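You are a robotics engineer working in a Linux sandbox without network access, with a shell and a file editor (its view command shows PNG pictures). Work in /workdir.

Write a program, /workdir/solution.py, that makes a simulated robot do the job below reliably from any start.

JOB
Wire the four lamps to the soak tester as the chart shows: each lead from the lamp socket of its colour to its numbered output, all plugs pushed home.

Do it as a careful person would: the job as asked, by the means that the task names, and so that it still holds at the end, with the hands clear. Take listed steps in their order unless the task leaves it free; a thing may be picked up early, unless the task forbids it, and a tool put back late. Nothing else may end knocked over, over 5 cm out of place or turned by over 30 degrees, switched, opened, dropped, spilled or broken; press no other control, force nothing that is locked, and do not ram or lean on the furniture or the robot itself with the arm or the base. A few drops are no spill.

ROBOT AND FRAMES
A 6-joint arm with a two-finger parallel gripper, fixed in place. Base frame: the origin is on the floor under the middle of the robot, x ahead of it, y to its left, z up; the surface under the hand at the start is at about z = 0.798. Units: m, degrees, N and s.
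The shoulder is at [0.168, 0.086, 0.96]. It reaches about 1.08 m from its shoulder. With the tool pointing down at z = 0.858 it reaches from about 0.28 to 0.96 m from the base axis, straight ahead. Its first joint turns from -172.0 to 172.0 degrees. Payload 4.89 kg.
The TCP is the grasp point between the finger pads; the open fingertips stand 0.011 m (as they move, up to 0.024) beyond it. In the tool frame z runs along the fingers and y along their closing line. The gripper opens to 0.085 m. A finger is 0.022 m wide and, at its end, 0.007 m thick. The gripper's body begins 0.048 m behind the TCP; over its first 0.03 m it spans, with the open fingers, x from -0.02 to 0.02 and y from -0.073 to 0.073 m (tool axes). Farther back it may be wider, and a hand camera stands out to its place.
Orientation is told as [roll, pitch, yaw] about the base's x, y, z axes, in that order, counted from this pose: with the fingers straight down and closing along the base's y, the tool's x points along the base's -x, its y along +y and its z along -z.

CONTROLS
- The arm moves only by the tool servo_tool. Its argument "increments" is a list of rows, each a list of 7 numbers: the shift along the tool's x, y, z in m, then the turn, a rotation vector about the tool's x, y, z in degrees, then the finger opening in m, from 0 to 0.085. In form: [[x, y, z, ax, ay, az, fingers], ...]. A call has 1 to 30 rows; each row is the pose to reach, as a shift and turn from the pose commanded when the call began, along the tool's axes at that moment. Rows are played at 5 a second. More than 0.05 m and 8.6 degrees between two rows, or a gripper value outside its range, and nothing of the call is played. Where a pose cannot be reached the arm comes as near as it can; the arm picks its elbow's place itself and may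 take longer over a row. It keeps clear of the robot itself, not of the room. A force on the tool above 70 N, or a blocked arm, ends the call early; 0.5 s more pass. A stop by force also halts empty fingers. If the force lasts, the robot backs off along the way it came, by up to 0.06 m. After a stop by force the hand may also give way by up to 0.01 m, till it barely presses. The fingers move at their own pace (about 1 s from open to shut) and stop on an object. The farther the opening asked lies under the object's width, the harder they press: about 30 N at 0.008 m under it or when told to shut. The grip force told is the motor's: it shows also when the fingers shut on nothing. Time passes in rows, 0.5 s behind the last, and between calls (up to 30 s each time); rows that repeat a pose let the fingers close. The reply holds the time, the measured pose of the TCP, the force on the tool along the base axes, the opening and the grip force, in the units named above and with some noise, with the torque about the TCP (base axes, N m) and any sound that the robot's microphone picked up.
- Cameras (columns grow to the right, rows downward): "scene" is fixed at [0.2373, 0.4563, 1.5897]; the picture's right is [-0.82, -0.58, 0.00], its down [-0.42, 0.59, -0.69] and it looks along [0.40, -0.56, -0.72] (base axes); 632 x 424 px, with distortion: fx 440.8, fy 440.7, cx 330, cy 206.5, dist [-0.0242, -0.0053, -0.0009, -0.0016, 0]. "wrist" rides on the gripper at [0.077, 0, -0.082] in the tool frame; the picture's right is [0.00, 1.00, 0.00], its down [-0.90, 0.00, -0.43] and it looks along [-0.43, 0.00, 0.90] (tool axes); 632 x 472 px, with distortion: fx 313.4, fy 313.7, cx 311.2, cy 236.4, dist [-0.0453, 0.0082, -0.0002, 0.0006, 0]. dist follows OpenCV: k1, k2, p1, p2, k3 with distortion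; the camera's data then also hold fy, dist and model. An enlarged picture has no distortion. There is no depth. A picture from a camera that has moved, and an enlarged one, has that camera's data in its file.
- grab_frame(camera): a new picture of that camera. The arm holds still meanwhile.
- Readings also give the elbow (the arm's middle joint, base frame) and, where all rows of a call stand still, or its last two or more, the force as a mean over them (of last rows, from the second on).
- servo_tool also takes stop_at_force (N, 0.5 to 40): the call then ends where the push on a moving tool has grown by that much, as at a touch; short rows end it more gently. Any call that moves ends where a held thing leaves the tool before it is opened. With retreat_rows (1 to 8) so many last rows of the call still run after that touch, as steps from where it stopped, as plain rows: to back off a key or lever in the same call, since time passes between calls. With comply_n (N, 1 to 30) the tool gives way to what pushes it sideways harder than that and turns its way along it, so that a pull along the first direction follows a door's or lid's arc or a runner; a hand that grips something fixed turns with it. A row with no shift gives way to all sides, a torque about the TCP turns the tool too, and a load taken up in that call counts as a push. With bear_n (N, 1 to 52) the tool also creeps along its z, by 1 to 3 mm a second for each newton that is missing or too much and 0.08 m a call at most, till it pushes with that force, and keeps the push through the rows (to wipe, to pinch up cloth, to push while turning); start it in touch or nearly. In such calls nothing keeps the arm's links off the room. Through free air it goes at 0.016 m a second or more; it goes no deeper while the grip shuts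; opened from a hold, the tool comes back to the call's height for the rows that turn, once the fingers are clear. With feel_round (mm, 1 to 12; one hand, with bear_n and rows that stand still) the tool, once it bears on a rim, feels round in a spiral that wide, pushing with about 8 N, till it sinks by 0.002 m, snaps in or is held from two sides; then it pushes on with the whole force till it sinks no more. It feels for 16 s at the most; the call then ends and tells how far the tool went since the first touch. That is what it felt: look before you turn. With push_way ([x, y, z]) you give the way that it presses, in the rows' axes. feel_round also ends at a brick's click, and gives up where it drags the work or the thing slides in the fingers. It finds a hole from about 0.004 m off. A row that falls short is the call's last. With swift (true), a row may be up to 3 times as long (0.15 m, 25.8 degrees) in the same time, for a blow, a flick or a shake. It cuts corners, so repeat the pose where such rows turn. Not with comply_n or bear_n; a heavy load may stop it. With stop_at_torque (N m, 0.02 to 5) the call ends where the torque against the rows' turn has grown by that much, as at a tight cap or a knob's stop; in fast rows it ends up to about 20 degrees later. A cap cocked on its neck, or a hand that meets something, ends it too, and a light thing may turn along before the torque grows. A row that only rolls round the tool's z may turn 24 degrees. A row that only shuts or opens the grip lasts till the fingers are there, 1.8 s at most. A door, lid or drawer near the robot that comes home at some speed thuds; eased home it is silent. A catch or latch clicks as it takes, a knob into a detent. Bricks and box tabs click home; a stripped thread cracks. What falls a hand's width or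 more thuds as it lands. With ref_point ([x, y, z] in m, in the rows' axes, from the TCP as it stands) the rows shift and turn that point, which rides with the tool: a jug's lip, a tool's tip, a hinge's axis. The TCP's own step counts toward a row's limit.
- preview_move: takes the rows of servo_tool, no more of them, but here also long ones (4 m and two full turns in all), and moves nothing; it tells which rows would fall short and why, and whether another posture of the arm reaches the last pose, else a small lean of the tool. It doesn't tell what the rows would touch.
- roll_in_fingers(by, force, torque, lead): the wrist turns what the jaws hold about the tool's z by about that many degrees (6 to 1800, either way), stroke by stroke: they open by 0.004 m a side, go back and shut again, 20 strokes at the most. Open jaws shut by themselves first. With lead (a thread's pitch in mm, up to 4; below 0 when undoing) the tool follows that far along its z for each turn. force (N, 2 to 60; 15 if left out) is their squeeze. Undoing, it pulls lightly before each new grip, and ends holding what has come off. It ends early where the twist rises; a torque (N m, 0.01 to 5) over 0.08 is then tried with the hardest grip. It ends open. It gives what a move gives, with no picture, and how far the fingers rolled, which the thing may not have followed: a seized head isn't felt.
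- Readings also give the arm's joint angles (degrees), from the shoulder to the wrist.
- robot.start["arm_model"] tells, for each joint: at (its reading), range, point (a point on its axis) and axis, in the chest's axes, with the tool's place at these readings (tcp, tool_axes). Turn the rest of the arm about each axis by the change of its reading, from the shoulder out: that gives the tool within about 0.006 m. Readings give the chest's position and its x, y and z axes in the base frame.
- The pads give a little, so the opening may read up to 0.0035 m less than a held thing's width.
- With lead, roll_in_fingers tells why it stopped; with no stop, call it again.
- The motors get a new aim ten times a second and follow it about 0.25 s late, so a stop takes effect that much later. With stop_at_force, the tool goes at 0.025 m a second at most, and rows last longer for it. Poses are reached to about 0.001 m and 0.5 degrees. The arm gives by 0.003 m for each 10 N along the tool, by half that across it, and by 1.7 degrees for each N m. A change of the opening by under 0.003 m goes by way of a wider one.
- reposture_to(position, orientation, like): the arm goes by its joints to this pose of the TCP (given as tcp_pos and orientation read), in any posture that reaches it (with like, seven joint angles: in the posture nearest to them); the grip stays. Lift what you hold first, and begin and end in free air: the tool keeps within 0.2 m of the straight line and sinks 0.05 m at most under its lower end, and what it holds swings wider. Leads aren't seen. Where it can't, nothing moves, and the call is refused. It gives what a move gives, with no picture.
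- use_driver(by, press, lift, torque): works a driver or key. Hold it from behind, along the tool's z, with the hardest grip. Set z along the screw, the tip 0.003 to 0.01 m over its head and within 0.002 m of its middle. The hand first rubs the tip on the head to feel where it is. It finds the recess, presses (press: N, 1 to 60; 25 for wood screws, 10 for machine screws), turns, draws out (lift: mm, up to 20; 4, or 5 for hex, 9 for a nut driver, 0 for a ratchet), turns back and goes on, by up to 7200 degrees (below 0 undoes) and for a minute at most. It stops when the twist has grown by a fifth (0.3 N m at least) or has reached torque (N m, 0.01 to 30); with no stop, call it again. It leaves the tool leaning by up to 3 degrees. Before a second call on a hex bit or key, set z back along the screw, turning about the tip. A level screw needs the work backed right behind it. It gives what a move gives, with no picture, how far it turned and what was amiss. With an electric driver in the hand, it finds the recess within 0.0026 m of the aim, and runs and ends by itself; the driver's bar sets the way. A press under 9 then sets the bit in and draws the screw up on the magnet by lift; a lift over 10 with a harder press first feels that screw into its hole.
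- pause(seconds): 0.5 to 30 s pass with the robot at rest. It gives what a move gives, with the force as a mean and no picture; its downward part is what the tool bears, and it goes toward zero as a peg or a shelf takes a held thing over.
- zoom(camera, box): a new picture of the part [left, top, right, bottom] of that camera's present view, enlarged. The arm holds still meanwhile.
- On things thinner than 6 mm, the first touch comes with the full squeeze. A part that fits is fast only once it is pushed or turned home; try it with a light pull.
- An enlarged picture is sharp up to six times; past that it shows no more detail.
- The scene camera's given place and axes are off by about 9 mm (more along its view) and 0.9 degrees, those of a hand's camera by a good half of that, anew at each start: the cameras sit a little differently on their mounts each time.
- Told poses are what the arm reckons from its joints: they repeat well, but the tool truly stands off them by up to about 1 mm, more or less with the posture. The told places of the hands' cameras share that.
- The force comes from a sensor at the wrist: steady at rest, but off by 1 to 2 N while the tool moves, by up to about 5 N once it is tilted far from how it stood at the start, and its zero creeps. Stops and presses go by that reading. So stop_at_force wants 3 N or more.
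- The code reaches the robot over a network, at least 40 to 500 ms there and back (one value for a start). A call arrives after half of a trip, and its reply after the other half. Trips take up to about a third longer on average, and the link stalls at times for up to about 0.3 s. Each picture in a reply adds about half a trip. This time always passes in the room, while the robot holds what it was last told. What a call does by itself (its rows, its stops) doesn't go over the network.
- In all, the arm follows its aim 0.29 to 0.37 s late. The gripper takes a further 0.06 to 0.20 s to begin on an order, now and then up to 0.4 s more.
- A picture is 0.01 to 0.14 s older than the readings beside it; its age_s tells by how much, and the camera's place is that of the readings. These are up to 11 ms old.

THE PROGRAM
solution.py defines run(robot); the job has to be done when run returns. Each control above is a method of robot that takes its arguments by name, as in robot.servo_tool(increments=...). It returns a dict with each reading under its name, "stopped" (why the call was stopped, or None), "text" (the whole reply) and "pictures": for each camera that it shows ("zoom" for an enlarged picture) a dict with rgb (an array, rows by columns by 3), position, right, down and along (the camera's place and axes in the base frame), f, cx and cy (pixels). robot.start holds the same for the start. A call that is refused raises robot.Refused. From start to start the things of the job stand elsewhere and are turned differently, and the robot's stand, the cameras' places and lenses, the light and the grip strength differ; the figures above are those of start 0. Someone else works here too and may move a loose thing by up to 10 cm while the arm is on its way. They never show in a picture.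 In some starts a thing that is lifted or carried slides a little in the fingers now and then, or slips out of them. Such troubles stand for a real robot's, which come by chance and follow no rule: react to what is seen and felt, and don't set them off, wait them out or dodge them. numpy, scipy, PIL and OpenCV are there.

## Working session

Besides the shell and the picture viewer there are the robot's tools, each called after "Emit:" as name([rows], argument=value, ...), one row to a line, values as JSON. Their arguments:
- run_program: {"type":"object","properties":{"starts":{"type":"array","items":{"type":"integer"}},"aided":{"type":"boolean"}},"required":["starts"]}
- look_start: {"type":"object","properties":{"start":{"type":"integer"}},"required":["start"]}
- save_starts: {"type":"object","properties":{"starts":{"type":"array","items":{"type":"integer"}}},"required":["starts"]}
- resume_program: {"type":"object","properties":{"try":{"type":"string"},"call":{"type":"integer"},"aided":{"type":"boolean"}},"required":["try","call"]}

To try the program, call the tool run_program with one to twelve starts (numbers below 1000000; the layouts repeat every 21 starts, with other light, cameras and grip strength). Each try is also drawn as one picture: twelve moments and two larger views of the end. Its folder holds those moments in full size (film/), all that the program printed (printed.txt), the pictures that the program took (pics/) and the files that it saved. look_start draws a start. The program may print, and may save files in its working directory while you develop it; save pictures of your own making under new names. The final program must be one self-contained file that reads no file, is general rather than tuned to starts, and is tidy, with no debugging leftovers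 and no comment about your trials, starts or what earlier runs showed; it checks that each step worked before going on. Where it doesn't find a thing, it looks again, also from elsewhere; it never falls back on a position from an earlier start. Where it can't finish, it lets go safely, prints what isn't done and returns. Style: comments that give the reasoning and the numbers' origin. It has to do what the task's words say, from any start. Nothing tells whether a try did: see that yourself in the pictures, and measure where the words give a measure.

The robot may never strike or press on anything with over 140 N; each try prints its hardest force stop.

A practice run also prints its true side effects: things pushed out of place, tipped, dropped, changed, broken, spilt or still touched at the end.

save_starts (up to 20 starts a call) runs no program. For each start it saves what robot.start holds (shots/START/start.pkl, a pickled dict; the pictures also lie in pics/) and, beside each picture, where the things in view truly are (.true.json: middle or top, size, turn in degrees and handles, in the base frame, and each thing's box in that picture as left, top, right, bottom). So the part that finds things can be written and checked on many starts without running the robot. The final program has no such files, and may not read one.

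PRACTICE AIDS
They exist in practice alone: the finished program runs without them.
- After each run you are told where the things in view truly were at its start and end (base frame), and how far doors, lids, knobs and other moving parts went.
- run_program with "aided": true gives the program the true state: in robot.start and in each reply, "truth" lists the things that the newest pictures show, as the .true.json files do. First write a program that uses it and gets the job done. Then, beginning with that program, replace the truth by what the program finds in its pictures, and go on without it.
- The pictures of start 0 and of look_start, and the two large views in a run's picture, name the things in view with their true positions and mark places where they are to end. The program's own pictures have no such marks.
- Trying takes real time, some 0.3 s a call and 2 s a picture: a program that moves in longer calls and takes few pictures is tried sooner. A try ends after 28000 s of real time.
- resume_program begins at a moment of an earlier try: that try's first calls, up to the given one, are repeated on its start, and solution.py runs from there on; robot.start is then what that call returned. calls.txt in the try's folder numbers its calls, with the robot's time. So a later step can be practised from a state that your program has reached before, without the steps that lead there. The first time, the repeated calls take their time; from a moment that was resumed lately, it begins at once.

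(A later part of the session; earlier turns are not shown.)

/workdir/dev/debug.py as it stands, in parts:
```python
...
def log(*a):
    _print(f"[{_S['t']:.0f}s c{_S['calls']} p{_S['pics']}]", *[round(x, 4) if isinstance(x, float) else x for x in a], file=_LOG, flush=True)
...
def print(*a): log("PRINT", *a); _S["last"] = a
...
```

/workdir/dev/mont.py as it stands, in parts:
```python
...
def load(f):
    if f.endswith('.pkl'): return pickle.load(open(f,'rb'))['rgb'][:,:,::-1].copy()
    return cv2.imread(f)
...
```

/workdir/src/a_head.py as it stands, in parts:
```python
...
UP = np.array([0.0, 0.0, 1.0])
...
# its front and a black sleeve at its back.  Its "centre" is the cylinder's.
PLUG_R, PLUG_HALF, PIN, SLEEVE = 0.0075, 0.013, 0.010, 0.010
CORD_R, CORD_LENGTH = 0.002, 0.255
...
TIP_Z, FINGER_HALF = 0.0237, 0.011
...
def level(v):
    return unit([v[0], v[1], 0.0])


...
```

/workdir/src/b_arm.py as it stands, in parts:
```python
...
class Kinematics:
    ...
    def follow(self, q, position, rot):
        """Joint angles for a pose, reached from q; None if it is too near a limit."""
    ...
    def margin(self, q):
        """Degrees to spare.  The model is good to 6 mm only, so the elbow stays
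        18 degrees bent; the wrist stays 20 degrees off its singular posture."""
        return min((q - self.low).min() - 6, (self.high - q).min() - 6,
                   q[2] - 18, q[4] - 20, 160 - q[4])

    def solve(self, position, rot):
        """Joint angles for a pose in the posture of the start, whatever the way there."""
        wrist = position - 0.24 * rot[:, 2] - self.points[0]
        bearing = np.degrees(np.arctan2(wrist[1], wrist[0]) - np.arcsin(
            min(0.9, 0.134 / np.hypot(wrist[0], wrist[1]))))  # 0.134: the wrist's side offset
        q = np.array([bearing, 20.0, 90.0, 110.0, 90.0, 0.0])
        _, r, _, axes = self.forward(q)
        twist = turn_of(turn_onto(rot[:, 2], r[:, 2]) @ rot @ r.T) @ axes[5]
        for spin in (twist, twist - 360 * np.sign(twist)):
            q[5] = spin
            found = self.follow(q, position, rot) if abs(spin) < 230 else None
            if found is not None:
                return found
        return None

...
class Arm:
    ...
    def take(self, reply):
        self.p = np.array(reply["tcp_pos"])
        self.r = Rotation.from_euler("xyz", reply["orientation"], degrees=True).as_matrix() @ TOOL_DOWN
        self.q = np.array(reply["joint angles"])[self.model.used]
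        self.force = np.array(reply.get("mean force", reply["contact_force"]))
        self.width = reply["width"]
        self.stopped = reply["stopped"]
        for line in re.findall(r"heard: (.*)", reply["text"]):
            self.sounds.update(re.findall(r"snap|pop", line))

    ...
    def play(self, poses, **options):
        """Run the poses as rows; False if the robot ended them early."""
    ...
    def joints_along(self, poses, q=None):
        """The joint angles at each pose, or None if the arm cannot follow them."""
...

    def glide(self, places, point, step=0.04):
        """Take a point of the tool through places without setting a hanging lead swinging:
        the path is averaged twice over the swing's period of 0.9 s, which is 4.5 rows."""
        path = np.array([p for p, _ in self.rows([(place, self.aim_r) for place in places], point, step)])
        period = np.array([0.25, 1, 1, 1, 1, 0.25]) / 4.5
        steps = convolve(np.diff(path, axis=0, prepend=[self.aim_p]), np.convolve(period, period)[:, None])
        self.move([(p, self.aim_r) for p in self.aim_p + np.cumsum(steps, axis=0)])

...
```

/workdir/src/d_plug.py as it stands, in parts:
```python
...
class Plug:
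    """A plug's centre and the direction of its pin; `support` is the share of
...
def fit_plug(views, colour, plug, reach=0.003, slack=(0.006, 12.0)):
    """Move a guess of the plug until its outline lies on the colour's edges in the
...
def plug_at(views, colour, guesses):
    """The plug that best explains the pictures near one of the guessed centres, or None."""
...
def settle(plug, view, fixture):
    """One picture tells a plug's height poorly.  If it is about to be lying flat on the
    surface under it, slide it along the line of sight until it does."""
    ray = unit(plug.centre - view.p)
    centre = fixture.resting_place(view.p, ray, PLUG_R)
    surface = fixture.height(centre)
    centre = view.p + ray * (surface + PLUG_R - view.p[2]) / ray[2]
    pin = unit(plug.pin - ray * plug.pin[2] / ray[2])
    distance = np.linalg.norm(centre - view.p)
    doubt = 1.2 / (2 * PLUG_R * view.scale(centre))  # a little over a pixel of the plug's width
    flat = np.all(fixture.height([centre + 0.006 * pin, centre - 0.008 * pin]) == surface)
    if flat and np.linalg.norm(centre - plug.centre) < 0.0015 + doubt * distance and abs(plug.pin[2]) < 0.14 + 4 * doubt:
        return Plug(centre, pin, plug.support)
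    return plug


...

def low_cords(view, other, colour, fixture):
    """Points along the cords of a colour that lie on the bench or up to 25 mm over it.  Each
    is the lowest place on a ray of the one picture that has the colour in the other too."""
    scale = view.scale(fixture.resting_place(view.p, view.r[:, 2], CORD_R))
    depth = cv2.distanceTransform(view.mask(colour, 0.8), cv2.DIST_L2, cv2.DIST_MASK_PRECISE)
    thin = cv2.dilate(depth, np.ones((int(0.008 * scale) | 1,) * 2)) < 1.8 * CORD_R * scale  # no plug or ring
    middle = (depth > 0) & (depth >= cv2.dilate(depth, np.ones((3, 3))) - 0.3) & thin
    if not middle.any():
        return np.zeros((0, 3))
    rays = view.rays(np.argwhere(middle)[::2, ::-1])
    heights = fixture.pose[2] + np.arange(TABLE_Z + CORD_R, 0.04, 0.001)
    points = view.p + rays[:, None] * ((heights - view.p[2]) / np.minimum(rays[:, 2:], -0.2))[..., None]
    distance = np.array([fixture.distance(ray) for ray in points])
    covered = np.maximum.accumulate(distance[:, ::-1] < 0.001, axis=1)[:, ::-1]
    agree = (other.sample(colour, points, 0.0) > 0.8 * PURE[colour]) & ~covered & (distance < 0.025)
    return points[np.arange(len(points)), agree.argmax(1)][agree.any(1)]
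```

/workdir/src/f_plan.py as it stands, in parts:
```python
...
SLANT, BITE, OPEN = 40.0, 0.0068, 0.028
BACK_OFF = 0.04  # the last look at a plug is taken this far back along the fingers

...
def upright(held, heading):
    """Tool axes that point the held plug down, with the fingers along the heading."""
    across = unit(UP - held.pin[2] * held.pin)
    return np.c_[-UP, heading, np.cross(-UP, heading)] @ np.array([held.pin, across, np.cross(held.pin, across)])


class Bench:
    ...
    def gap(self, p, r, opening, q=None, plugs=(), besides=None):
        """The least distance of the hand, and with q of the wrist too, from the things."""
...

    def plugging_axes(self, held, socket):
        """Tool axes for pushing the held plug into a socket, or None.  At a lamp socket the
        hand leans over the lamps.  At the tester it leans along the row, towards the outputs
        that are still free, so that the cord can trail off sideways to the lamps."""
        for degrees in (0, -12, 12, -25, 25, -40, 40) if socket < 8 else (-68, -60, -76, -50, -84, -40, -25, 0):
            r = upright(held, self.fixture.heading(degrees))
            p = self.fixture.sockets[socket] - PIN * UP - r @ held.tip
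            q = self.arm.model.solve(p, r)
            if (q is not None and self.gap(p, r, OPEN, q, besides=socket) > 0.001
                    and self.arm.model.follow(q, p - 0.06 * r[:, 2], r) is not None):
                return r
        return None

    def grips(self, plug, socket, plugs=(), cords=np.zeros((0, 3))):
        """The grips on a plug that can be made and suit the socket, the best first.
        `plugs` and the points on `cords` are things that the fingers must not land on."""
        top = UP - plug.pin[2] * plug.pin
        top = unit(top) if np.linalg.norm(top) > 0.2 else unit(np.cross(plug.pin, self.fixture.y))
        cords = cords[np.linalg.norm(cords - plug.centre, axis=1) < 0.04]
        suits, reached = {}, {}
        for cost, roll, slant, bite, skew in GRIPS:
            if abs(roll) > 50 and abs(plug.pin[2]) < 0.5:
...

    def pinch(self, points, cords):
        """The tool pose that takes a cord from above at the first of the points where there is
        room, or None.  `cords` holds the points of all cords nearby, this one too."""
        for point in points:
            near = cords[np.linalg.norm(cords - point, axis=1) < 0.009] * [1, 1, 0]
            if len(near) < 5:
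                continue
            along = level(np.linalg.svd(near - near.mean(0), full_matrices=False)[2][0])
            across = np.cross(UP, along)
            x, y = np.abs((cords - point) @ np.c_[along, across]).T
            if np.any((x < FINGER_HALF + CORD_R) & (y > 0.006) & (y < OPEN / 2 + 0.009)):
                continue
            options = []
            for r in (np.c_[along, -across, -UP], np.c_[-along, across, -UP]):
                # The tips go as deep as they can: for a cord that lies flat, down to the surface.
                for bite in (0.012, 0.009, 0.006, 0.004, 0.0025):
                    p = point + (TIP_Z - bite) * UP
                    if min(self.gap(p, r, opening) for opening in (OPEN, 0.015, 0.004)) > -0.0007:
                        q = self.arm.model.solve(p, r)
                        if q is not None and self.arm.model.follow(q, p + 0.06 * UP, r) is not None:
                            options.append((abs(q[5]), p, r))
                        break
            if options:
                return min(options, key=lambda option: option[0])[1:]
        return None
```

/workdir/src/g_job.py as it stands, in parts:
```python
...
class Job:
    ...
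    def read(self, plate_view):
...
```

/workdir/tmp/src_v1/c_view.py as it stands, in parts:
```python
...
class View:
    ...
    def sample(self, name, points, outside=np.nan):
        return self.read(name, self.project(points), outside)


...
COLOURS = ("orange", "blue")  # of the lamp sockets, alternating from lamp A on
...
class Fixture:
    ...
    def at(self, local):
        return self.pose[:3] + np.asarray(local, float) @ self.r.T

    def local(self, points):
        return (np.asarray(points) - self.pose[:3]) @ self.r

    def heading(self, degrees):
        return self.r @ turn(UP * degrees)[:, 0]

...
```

```bash
cd /workdir && cat > tmp/b8.py <<'EOF'
import pickle,numpy as np
np.set_printoptions(precision=0,suppress=True,linewidth=220)
rows=pickle.load(open('tmp/land0.pkl','rb'))+pickle.load(open('tmp/land1.pkl','rb'))
LY=(0.18, 0.06, -0.06, -0.18); LAND=((-0.11, -0.015), (-0.10, -0.025), (-0.115, 0.02), (-0.09, -0.02), (-0.125, -0.02), (-0.10, 0.025))
for out in range(15,7,-1):
    sy=.21-.06*(out-8); ly=min(LY,key=lambda y:abs(y-sy))
    for idx,fresh in ((0,True),(1,False)):
        s=[]
        for o,i,fr,st,p,plug,cost,spot in rows:
            if o==out and i==idx and fr==fresh:
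                c=plug[0] if plug else spot[0] if spot else None
                s.append('none' if c is None else f"{'' if cost is not None else '*'}({c[0]*1e3:.0f},{(c[1]-ly)*1e3:+.0f}"+(f",{np.degrees(np.arctan2(plug[1][1],plug[1][0]))%360:.0f})" if plug else ")"))
        print(out,'sock%+.0f'%((sy-ly)*1e3),LAND[idx],' '.join(s))
EOF
python3 tmp/b8.py
```

```text
15 sock-30 (-0.11, -0.015) (-63,-28,130) *(-72,-108) *(-71,-104) (-78,-24,133) (-60,-32,130) *(-43,-115) *(-43,-97) *(-45,-86) *(-41,-117) *(-36,-126) *(-53,-94) *(-85,-106)
15 sock-30 (-0.1, -0.025) (-86,-31,142) (-71,-28,132) (-81,-26,134) (-78,-21,132) (-89,-24,138) (-72,-27,132) (-88,-21,137) (-86,-23,137) (-76,-22,130)
14 sock+30 (-0.11, -0.015) (-112,-28,159) *(74,-170) *(-66,-170) (-95,-46,163) (-127,-7,160) *(108,-177) (-128,+2,155) (-108,-17,153) *(53,-156) (-117,-14,158) *(-44,-120) *(-51,-116)
14 sock+30 (-0.1, -0.025) (-91,-19,146) (-104,+1,146) (-91,-23,148) (-99,-25,162) (-97,-19,150) *(-102,+57,152) (-78,-24,145)
13 sock-30 (-0.11, -0.015) (-115,-35,147) (-121,-1,139) (-83,-21,141) *(-122,-62,168) (-134,-6,150) *(108,-289) (-121,-7,144) (-105,-21,142) *(52,-268) (-123,+4,143) none (-113,-14,138)
13 sock-30 (-0.1, -0.025) (-76,-25,146) (-94,-16,141) (-92,-19,143) (-104,-14,130) (-95,-16,145) (-98,-22,130) (-88,-27,147) (-103,-10,137) (-102,-26,133) (-80,-30,123) (-93,-25,127)
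12 sock+30 (-0.11, -0.015) (-87,-46,151) (-118,+2,161) (-103,-5,167) *(-91,-149) (-118,+3,161) (-119,-4,166) (-114,-16,174) (-122,-36,169) (-112,-20,176) *(-106,+57,157) (-108,-17,175) (-108,-12,172)
12 sock+30 (-0.1, -0.025) (-83,-37,134) (-85,-34,156) (-96,+7,161) (-85,-26,144)
11 sock-30 (-0.11, -0.015) *(-115,-61,173) *(-104,-63,154) (-107,-34,139) *(-115,-60,179) *(-116,-61,172) *(-115,-61,171) (-103,-8,132) (-107,-33,141) (-95,-18,136) *(-93,-57)
11 sock-30 (-0.1, -0.025) (-100,-33,139) (-85,-31,128) *(-115,-61,172) (-101,-10,150) (-87,-31,127)
10 sock+30 (-0.11, -0.015) *(-98,+57,157) (-99,-12,173) (-118,-31,180) (-102,-15,175) (-66,+32,184) (-89,+10,158) (-74,+8,155) (-86,-5,163) (-111,+2,155) (-126,-29,166) *(-162,+178) (-96,-14,173)
10 sock+30 (-0.1, -0.025) (-100,-6,169) (-104,-13,164) *(-42,+47) (-55,+38,155) (-104,+8,156) (-98,-9,169)
9 sock-30 (-0.11, -0.015) *(-99,-63,154) (-102,-23,137) (-89,-10,129) *(-85,-59) *(-101,-58) (-91,-14,135) *(-88,-63,156)
9 sock-30 (-0.1, -0.025) (-75,-31,122) *(-91,-59) (-92,-19,127) (-78,-33,127)
8 sock+30 (-0.11, -0.015) (-112,+33,139) (-107,-23,156) (-102,-13,151) (-132,+8,162) (-120,-1,156) (-122,+6,155)
8 sock+30 (-0.1, -0.025) (-13,+11,102) (-108,-9,147) (-94,-18,147) (-92,-21,146) (-115,-3,153) (-111,+31,140) (-113,+35,142) *(-73,+79) (-114,-7,155) (-108,+4,146)
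```

```bash
cd /workdir && python3 - <<'EOF'
import re,glob,pickle,numpy as np
np.set_printoptions(precision=0,suppress=True,linewidth=220)
rows=pickle.load(open('tmp/land0.pkl','rb'))+pickle.load(open('tmp/land1.pkl','rb'))
for o,i,fr,st,p,plug,cost,spot in sorted(rows,key=lambda r:(-r[0],r[3],r[4])):
    if o>=14 and i<=1:
        ls=open(f'runs/019_start{st}/log.txt').read().splitlines()
        yaw=eval(re.search(r'CAL (\[[^\]]*\])',ls[0] if 'CAL' in ls[0] else [l for l in ls if 'CAL' in l][0])[1])[3]
        k=next(n for n,l in enumerate(ls) if f' p{p}] top' in l)
        h=[l for l in ls[:k] if '< hanging' in l][-1]; v=np.array([float(x) for x in re.search(r'hanging \[([^\]]*)\]',h)[1].split()])
        c,s=np.cos(np.radians(yaw)),np.sin(np.radians(yaw)); v=np.array([c*v[0]+s*v[1],-s*v[0]+c*v[1],v[2]])
        tk=[l for l in ls[:k] if '> take' in l][-1]
        print(o,i,st,'p',re.search(r' p(\d+)',h)[1],p,'hang',v*1e3,'OK ' if cost is not None else 'BAD',re.sub(r' +',' ',tk[tk.index('Grip'):])[5:95],ls[k][ls[k].index('top')+4:][:50])
EOF
```

```text
15 0 0 p 9 12 hang [  30.  -53. -217.] OK  c=[-0.119 0.283 -0.049] pin=[-0.982 -0.188 0. ] cost=0.0 held=[-3.129 -0. 22.501] 40) ['TRUE c=[-0.063 -0.21   0.019] yaw=308 tilt=92']
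15 0 1 p 9 12 hang [  34.  -54. -216.] BAD c=[-0.191 0.306 -0.049] pin=[-0.998 0.058 0. ] cost=0.0 held=[-3.129 0. 22.501] 40) []
15 1 1 p 13 15 hang [  20.  -52. -218.] OK  c=[ 0.08 -0.21 0.018] pin=[ 0. 0. -1.] cost=0.0 held=[-3.129 -0. 22.501] 40) ['TRUE c=[-0.078 -0.202  0.019] yaw=311 tilt=90']
15 0 3 p 9 11 hang [  28.  -56. -213.] BAD c=[-0.171 0.352 -0.049] pin=[-0.998 0.063 0. ] cost=0.0 held=[-3.129 0. 22.501] 40) []
15 1 3 p 12 14 hang [  17.  -54. -212.] OK  c=[ 0.08 -0.21 0.018] pin=[ 0. 0. -1.] cost=0.0 held=[-3.129 -0. 22.501] 40) ['TRUE c=[-0.087 -0.205  0.018] yaw=317 tilt=90']
15 0 4 p 9 11 hang [  28.  -56. -213.] BAD c=[-0.082 0.311 -0.049] pin=[-0.998 0.07 0. ] cost=0.0 held=[-3.129 -0. 22.501] 40) []
15 1 4 p 12 14 hang [  17.  -54. -213.] OK  c=[ 0.08 -0.21 0.018] pin=[ 0. 0. -1.] cost=0.0 held=[-3.129 0. 22.501] 40) ['TRUE c=[-0.081 -0.208  0.019] yaw=314 tilt=90']
15 0 9 p 9 11 hang [  31.  -54. -216.] BAD c=[-0.2 0.308 -0.049] pin=[-1. 0.006 0. ] cost=0.0 held=[-3.129 0. 22.501] 40) []
15 1 9 p 12 14 hang [  17.  -52. -218.] OK  c=[ 0.08 -0.21 0.018] pin=[ 0. 0. -1.] cost=0.0 held=[-3.129 -0. 22.501] 40) ['TRUE c=[-0.076 -0.203  0.018] yaw=310 tilt=90']
15 0 10 p 9 11 hang [  28.  -52. -215.] BAD c=[-0.09 0.342 -0.049] pin=[-0.999 0.052 0. ] cost=0.0 held=[-3.129 -0. 22.501] 40) []
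15 1 10 p 12 14 hang [  31.  -47. -213.] OK  c=[ 0.08 -0.21 0.018] pin=[ 0. 0. -1.] cost=0.0 held=[-3.129 0. 22.501] 40) ['TRUE c=[-0.086 -0.212  0.02 ] yaw=322 tilt=90']
15 0 11 p 9 11 hang [  27.  -57. -210.] BAD c=[-0.054 0.351 -0.049] pin=[-0.999 -0.05 0. ] cost=0.0 held=[-3.129 0. 22.501] 40) []
15 1 11 p 12 14 hang [  15.  -54. -211.] OK  c=[ 0.08 -0.21 0.018] pin=[ 0. 0. -1.] cost=0.0 held=[-3.129 0. 22.501] 40) ['TRUE c=[-0.088 -0.205  0.019] yaw=317 tilt=90']
15 0 13 p 9 11 hang [  34.  -54. -217.] BAD c=[-0.187 0.307 -0.049] pin=[-0.998 0.057 0. ] cost=0.0 held=[-3.129 0. 22.501] 40) []
15 1 13 p 12 14 hang [  25.  -50. -219.] OK  c=[ 0.08 -0.21 0.018] pin=[ 0. 0. -1.] cost=0.0 held=[-3.129 0. 22.501] 40) ['TRUE c=[-0.072 -0.21   0.019] yaw=311 tilt=90']
15 0 15 p 9 12 hang [  31.  -52. -209.] BAD c=[-0.081 0.32 -0.049] pin=[-0.998 -0.068 0. ] cost=0.0 held=[-3.129 0. 22.501] 40) []
15 1 15 p 13 15 hang [  18.  -53. -215.] OK  c=[ 0.08 -0.21 0.018] pin=[ 0. 0. -1.] cost=0.0 held=[-3.129 -0. 22.501] 40) ['TRUE c=[-0.071 -0.209  0.019] yaw=311 tilt=90']
15 0 16 p 9 11 hang [  23.  -73. -213.] OK  c=[-0.194 0.307 -0.049] pin=[-0.999 0.034 0. ] cost=0.0 held=[-3.129 0. 22.501] 40) ['TRUE c=[-0.076 -0.203  0.019] yaw=312 tilt=91']
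15 0 17 p 9 11 hang [  30.  -54. -210.] BAD c=[-0.165 0.336 -0.049] pin=[-1. 0.009 0. ] cost=0.0 held=[-3.129 -0. 22.501] 40) []
15 1 17 p 12 14 hang [  17.  -53. -212.] OK  c=[ 0.08 -0.21 0.018] pin=[ 0. 0. -1.] cost=0.0 held=[-3.129 -0. 22.501] 40) ['TRUE c=[-0.089 -0.201  0.019] yaw=317 tilt=90']
15 0 19 p 9 12 hang [  34.  -50. -216.] OK  c=[-0.17 0.283 -0.049] pin=[-0.972 -0.234 0. ] cost=1.1 held=[-3.129 -0. 22.501] 40) ['TRUE c=[-0.061 -0.212  0.019] yaw=306 tilt=92']
14 0 0 p 18 21 hang [  28.  -56. -217.] OK  c=[-0.138 -0.29 -0.049] pin=[-0.999 0.05 0. ] cost=1.0 held=[-2.086 -0. 22.855] 46) ['TRUE c=[-0.112 -0.209  0.019] yaw=339 tilt=90']
14 0 1 p 25 27 hang [  21.  -60. -216.] OK  c=[ 0.086 -0.299 -0.049] pin=[1. 0.024 0. ] cost=0.0 held=[-3.129 0. 22.501] 40) ['TRUE c=[-0.128 -0.179  0.019] yaw=155 tilt=90']
14 0 3 p 37 39 hang [  33.  -55. -217.] BAD c=[-0.182 -0.292 -0.049] pin=[-1. 0.022 0. ] cost=0.5 held=[-2.614 0. 22.722] 43) []
14 1 3 p 40 42 hang [  24.  -78. -215.] BAD c=[ 0.08 -0.15 0.018] pin=[ 0. 0. -1.] cost=0.0 held=[-3.129 -0. 22.501] 40) ['TRUE c=[-0.103 -0.124  0.009] yaw=340 tilt=81']
14 0 4 p 28 30 hang [  30.  -57. -213.] BAD c=[-0.195 -0.337 -0.049] pin=[-0.998 -0.062 0. ] cost=0.0 held=[-3.129 -0. 22.501] 40) []
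14 1 4 p 31 34 hang [  21.  -55. -212.] OK  c=[ 0.08 -0.15 0.018] pin=[ 0. 0. -1.] cost=0.0 held=[-3.129 0. 22.501] 40) ['TRUE c=[-0.091 -0.204  0.019] yaw=329 tilt=90']
14 0 9 p 28 30 hang [  33.  -54. -214.] BAD c=[-0.194 -0.303 -0.049] pin=[-1. 0.007 0. ] cost=0.0 held=[-3.129 0. 22.501] 40) []
14 1 9 p 31 33 hang [  22.  -52. -215.] OK  c=[ 0.08 -0.15 0.018] pin=[ 0. 0. -1.] cost=0.0 held=[-3.129 -0. 22.501] 40) ['TRUE c=[-0.078 -0.204  0.018] yaw=326 tilt=90']
14 0 10 p 25 27 hang [  32.  -54. -216.] BAD c=[-0.181 -0.306 -0.049] pin=[-1. -0.006 0. ] cost=0.0 held=[-3.129 0. 22.501] 40) []
14 1 10 p 28 31 hang [  23.  -54. -217.] OK  c=[ 0.08 -0.15 0.018] pin=[ 0. 0. -1.] cost=0.0 held=[-3.129 0. 22.501] 40) ['TRUE c=[-0.092 -0.199  0.02 ] yaw=326 tilt=90']
14 0 11 p 24 26 hang [  26.  -57. -213.] OK  c=[ 0.139 -0.302 -0.049] pin=[0.974 0.227 0. ] cost=0.0 held=[-3.129 0. 22.501] 40) []
14 1 11 p 35 37 hang [  11.  -54. -213.] OK  c=[ 0.08 -0.15 0.018] pin=[ 0. 0. -1.] cost=0.0 held=[-3.129 0. 22.501] 40) []
14 0 13 p 20 22 hang [  31.  -54. -217.] BAD c=[-0.178 -0.302 -0.049] pin=[-1. -0.001 0. ] cost=0.0 held=[-3.129 0. 22.501] 40) []
14 1 13 p 23 25 hang [  25.  -53. -217.] OK  c=[ 0.08 -0.15 0.018] pin=[ 0. 0. -1.] cost=0.0 held=[-3.129 0. 22.501] 40) ['TRUE c=[-0.105 -0.179  0.019] yaw=326 tilt=90']
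14 0 15 p 21 24 hang [  31.  -56. -211.] BAD c=[-0.204 -0.325 -0.049] pin=[-0.999 0.039 0. ] cost=0.0 held=[-3.129 0. 22.501] 40) []
14 1 15 p 25 27 hang [  22.  -57. -213.] OK  c=[ 0.08 -0.15 0.018] pin=[ 0. 0. -1.] cost=0.0 held=[-3.129 -0. 22.501] 40) ['TRUE c=[-0.096 -0.2    0.019] yaw=330 tilt=90']
14 0 16 p 17 19 hang [  34.  -51. -216.] OK  c=[-0.205 -0.313 -0.049] pin=[-0.999 -0.039 0. ] cost=0.0 held=[-3.129 0. 22.501] 40) ['TRUE c=[-0.094 -0.225  0.018] yaw=343 tilt=91']
14 0 17 p 20 22 hang [  26.  -61. -212.] OK  c=[ 0.103 -0.319 -0.049] pin=[0.99 0.14 0. ] cost=0.0 held=[-3.129 -0. 22.501] 40) ['TRUE c=[ 0.171 -0.259 -0.047] yaw=188 tilt=90', 
14 0 19 p 18 20 hang [  25.  -61. -211.] OK  c=[ 0.2 -0.318 -0.049] pin=[0.997 0.082 0. ] cost=0.0 held=[-3.129 0. 22.501] 40) ['TRUE c=[-0.127 -0.187  0.019] yaw=160 tilt=87']
```

```bash
cd /workdir && cat > tmp/b9.py <<'EOF'
exec(open("tmp/t8.py").read().rsplit("if __na"+"me__",1)[0])
def nums(s): return np.array([float(x) for x in s.split()])
rows=[]
for f in sorted(glob.glob(f'runs/019_start*/log.txt'))[int(sys.argv[1])::2]:
    ls=[l for l in open(f).read().splitlines() if re.match(r'\[\d+s',l)]; d=f.split('/')[1]; st=int(d.split('start')[1])
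    r=Run(d); fx=r.fx; n=0
    P=lambda l:int(re.search(r' p(\d+)\]',l)[1])
    for i,l in enumerate(ls[:-4]):
        if '] top' in l and '] side' in ls[i+1] and '> pick' in ls[i+2] and 'pick sees' in ls[i+3] and n<14:
            tr=[(nums(a),int(b),float(c)) for a,b,c in re.findall(r"TRUE c=\[([^\]]*)\] yaw=(\d+) tilt=([\d.]+)",ls[i+3])]
            m=re.search(r'c=\[([^\]]*)\] pin=\[([^\]]*)\]',ls[i+1]); g=Plug(fx.at(nums(m[1])),fx.r@nums(m[2]))
            tr=min(tr,key=lambda t:np.linalg.norm(t[0]-fx.local(g.centre)),default=None)
            if tr is None: continue
            n+=1
            top,side,close=r.p(P(l)),r.p(P(ls[i+1])),r.p(P(ls[i+3])); col=max(COLOURS,key=lambda c:top.sample(c,g.centre[None],0)[0])
            g=plug_at([top,side],col,np.array([g.centre]))
            if g is None: continue
            fits=[g,fit_plug([close,side],col,g,reach=.004),fit_plug([close,side,top],col,g,reach=.004)]
            out=[]
            for x in fits:
                pin=x.pin@fx.r; e=fx.local(x.centre)-tr[0]; h=level(pin)
                out.append([x.support,e@h*1e3,np.cross(h,e)[2]*1e3,e[2]*1e3,(np.degrees(np.arctan2(pin[1],pin[0]))-tr[1]+90)%180-90,abs(np.degrees(np.arcsin(pin[2])))-abs(90-tr[2])])
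            rows.append((st,P(l),np.array(out)))
pickle.dump(rows,open(f'tmp/tp{sys.argv[1]}.pkl','wb'))
EOF
(python3 tmp/b9.py 0 & python3 tmp/b9.py 1; wait); python3 - <<'EOF'
import pickle,numpy as np
np.set_printoptions(precision=2,suppress=True,linewidth=200)
rows=pickle.load(open('/workdir/tmp/tp0.pkl','rb'))+pickle.load(open('/workdir/tmp/tp1.pkl','rb'))
a=np.array([r[2] for r in rows]); print(len(a))
for k,n in enumerate(('top+side','close+side','all')):
    print(n,'support',np.percentile(a[:,k,0],[0,3,10,50]),'mean',a[:,k,1:].mean(0),'sd',a[:,k,1:].std(0),'max',np.abs(a[:,k,1:]).max(0))
for r in rows:
    if r[2][1,0]<.68 or np.abs(r[2][1,4:]).max()>5: print(r[0],r[1],r[2][1],r[2][2])
EOF
```

```text
108
top+side support [0.6  0.73 0.78 0.86] mean [ 0.52 -0.34 -0.19  2.26  0.82] sd [ 0.75  0.88  0.87 13.94  1.66] max [ 2.32  1.95  2.17 86.04  8.56]
close+side support [0.49 0.58 0.72 0.84] mean [ 0.53 -0.34 -0.3   2.26  1.36] sd [ 0.73  0.86  0.61 14.    3.94] max [ 2.09  2.    1.84 86.32 23.78]
all support [0.51 0.69 0.77 0.85] mean [ 0.57 -0.33 -0.25  2.16  0.85] sd [ 0.72  0.87  0.68 13.84  1.86] max [ 2.29  2.05  1.57 86.2  14.36]
13 46 [ 0.91  0.15 -0.05 -0.54 86.32  0.84] [ 0.94  0.2  -0.18 -0.52 86.2   0.74]
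19 32 [ 0.91 -0.03 -0.32 -0.7  -5.61  0.86] [ 0.98  0.17 -0.21 -0.83 -5.59  0.96]
11 741 [ 0.56  0.64  0.19 -0.06  3.11 -2.55] [ 0.68  0.58  0.36 -0.15  3.2  -2.98]
11 1127 [ 0.58  0.65  0.27  0.01  3.49 -2.34] [ 0.67  0.76  0.43 -0.18  3.43 -2.28]
11 1197 [  0.89   0.95   0.19  -1.02 -11.13   4.32] [  0.91   1.08   0.19  -0.98 -11.37   2.81]
17 875 [ 0.79 -0.1  -0.31  0.06 27.42  1.49] [ 0.79  0.2  -0.06 -0.05 27.23  0.86]
3 63 [ 0.83  0.26 -0.76  0.27 -5.33  4.18] [ 0.88  0.55 -1.03  0.37 -5.56  4.15]
3 68 [  0.88  -0.48  -0.76   0.72 -13.81   2.11] [  0.92  -0.43  -0.72   0.35 -13.7    2.5 ]
3 132 [ 0.49  0.5  -0.06 -0.37 79.43 23.78] [ 0.65  0.78 -0.56  1.57 79.48  2.8 ]
3 136 [ 0.59  0.88 -0.37 -0.55 42.01 20.19] [ 0.91  1.81 -0.72  1.37 39.34  5.61]
3 139 [ 0.57  1.29 -0.46 -0.01 42.52 23.28] [ 0.85  1.71 -0.7   1.28 39.13  7.77]
3 146 [  0.49   0.95  -0.74   0.69 -22.94  12.83] [  0.51   1.02  -0.94   1.38 -22.66  14.36]
9 22 [ 0.86  0.61 -1.72  0.45 50.04 -0.08] [ 0.91  0.86 -1.8   0.43 50.07  0.1 ]
9 66 [ 0.88 -0.02 -0.02 -0.51 -5.53  0.21] [ 0.92  0.15  0.06 -1.01 -5.43  0.52]
```

```bash
cd /workdir && cp -r src tmp/src_v2 && python3 - <<'EOF'
import re
def sub(f,a,b,n=1):
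    s=open(f).read(); assert s.count(a)>=1,(f,a); assert n==0 or s.count(a)==n,(f,a,s.count(a)); open(f,'w').write(s.replace(a,b))
def cut(f,a,b,new=''):
    s=open(f).read(); i=s.index(a); j=s.index(b,i) if b else len(s); open(f,'w').write(s[:i]+new+s[j:])

A='src/a_head.py'
sub(A,"PLUG_R, PLUG_HALF, PIN, SLEEVE = 0.0075, 0.013, 0.010, 0.010","PLUG_R, PLUG_HALF, PIN = 0.0075, 0.013, 0.010")

B='src/b_arm.py'
cut(B,'        """Degrees to spare.','    def solve(','''        """Degrees to spare.  The model is good to 6 mm only, so the elbow stays 18 degrees
        bent; the wrist stays 20 degrees off its singular posture.  The last two terms keep
        the upper arm off the robot's body, whose outline was mapped with preview_move."""
        return min((q - self.low).min() - 6, (self.high - q).min() - 6, q[2] - 18, q[4] - 20, 160 - q[4],
                   q[0] + 105.5 + 0.6 * max(0.0, q[1] - 22), q[1] + 14 + 0.55 * max(0.0, 48 - q[0]))

''')
sub(B,'''        self.width = reply["width"]
''','''        self.width, self.time = reply["width"], reply["time_s"]
''')
sub(B,'''    def glide(self''','''    def feel(self, p, r, force):
        """Go slowly towards a pose; whether the tool met something on the way."""
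        poses = self.rows([(p, r)], step=0.005)
        return not self.play(poses + poses[-1:] * 2, stop_at_force=force)

    def glide(self''')

D='src/d_plug.py'
sub(D,'''    """One picture tells a plug's height poorly.  If it is about to be lying flat on the
    surface under it, slide it along the line of sight until it does."""''','''    """One picture tells a plug's height and tilt poorly: seen square on, its rounded ends make it
    seem to dip by up to 16 degrees.  If it may be lying flat on the surface under it, it is taken to."""''')
sub(D,'''    if flat and np.linalg.norm(centre - plug.centre) < 0.0015 + doubt * distance and abs(plug.pin[2]) < 0.14 + 4 * doubt:
''','''    near = np.linalg.norm(centre - plug.centre) < 0.003 + doubt * distance
    if flat and near and -0.3 - 4 * doubt < plug.pin[2] < 0.14 + 4 * doubt:
''')
cut(D,'\n\ndef low_cords(',None)

F='src/f_plan.py'
cut(F,'    def plugging_axes(self, held, socket):','    def grips(','''    def plugging_axes(self, held, socket, depth=PIN):
        """Tool axes for pushing the held plug this deep into a socket, or None.  At a lamp socket
        the hand leans over the lamps.  At the tester it leans along the row, towards the outputs
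        that are still free, so that the cord can trail off sideways to the lamps."""
        for degrees in (0, -12, 12, -25, 25, -40, 40) if socket < 8 else (-68, -60, -76, -50, -84, -40, -25, 0):
            r = upright(held, self.fixture.heading(degrees))
            p = self.fixture.sockets[socket] - depth * UP - r @ held.tip
            q = self.arm.model.solve(p, r)
            if (q is not None and self.gap(p, r, OPEN, q, besides=socket) > 0.001
                    and self.arm.joints_along([(p + 0.05 * UP, r), (p - 0.06 * r[:, 2], r)], q) is not None):
                return r
        return None

''')
cut(F,'    def pinch(self, points, cords):',None,'''    def pinch(self, points, cords):
        """The tool pose that takes a flat-lying cord from above, at the first of the points where
        there is room, or None.  `cords` holds the points of all cords nearby, this one too."""
        for point in points:
            near = cords[np.linalg.norm(cords - point, axis=1) < 0.009] * [1, 1, 0]
            along = level(np.linalg.svd(near - near.mean(0), full_matrices=False)[2][0])
            across = np.cross(UP, along)
            x, y = np.abs((cords - point) @ np.c_[along, across]).T
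            if len(near) < 10 or np.any((x < FINGER_HALF + CORD_R) & (y > 0.006) & (y < PINCH / 2 + 0.009)):
                continue
            p = point + (TIP_Z - CORD_R) * UP  # the fingertips on the surface
            for r in (np.c_[along, -across, -UP], np.c_[-along, across, -UP]):
                q = self.arm.model.solve(p, r) if self.gap(p + 0.002 * UP, r, PINCH) > 0.001 else None
                if q is not None and self.arm.model.follow(q, p + 0.06 * UP, r) is not None:
                    return p, r
        return None
''')
sub(F,'''BACK_OFF = 0.04 ''','''PINCH = 0.018  # the opening for taking a cord
BACK_OFF = 0.04 ''')
EOF
python3 - <<'EOF'
import pickle
s=pickle.load(open('/workdir/shots/0/start.pkl','rb')); print([k for k in s]); print(s['time_s'])
EOF
```

```text
['stopped', 'text', 'time_s', 'tcp_pos', 'orientation', 'contact_force', 'moment', 'width', 'finger_force', 'joint angles', 'elbow', 'chest position', 'chest axes', 'pictures', 'arm_model']
0.0
```

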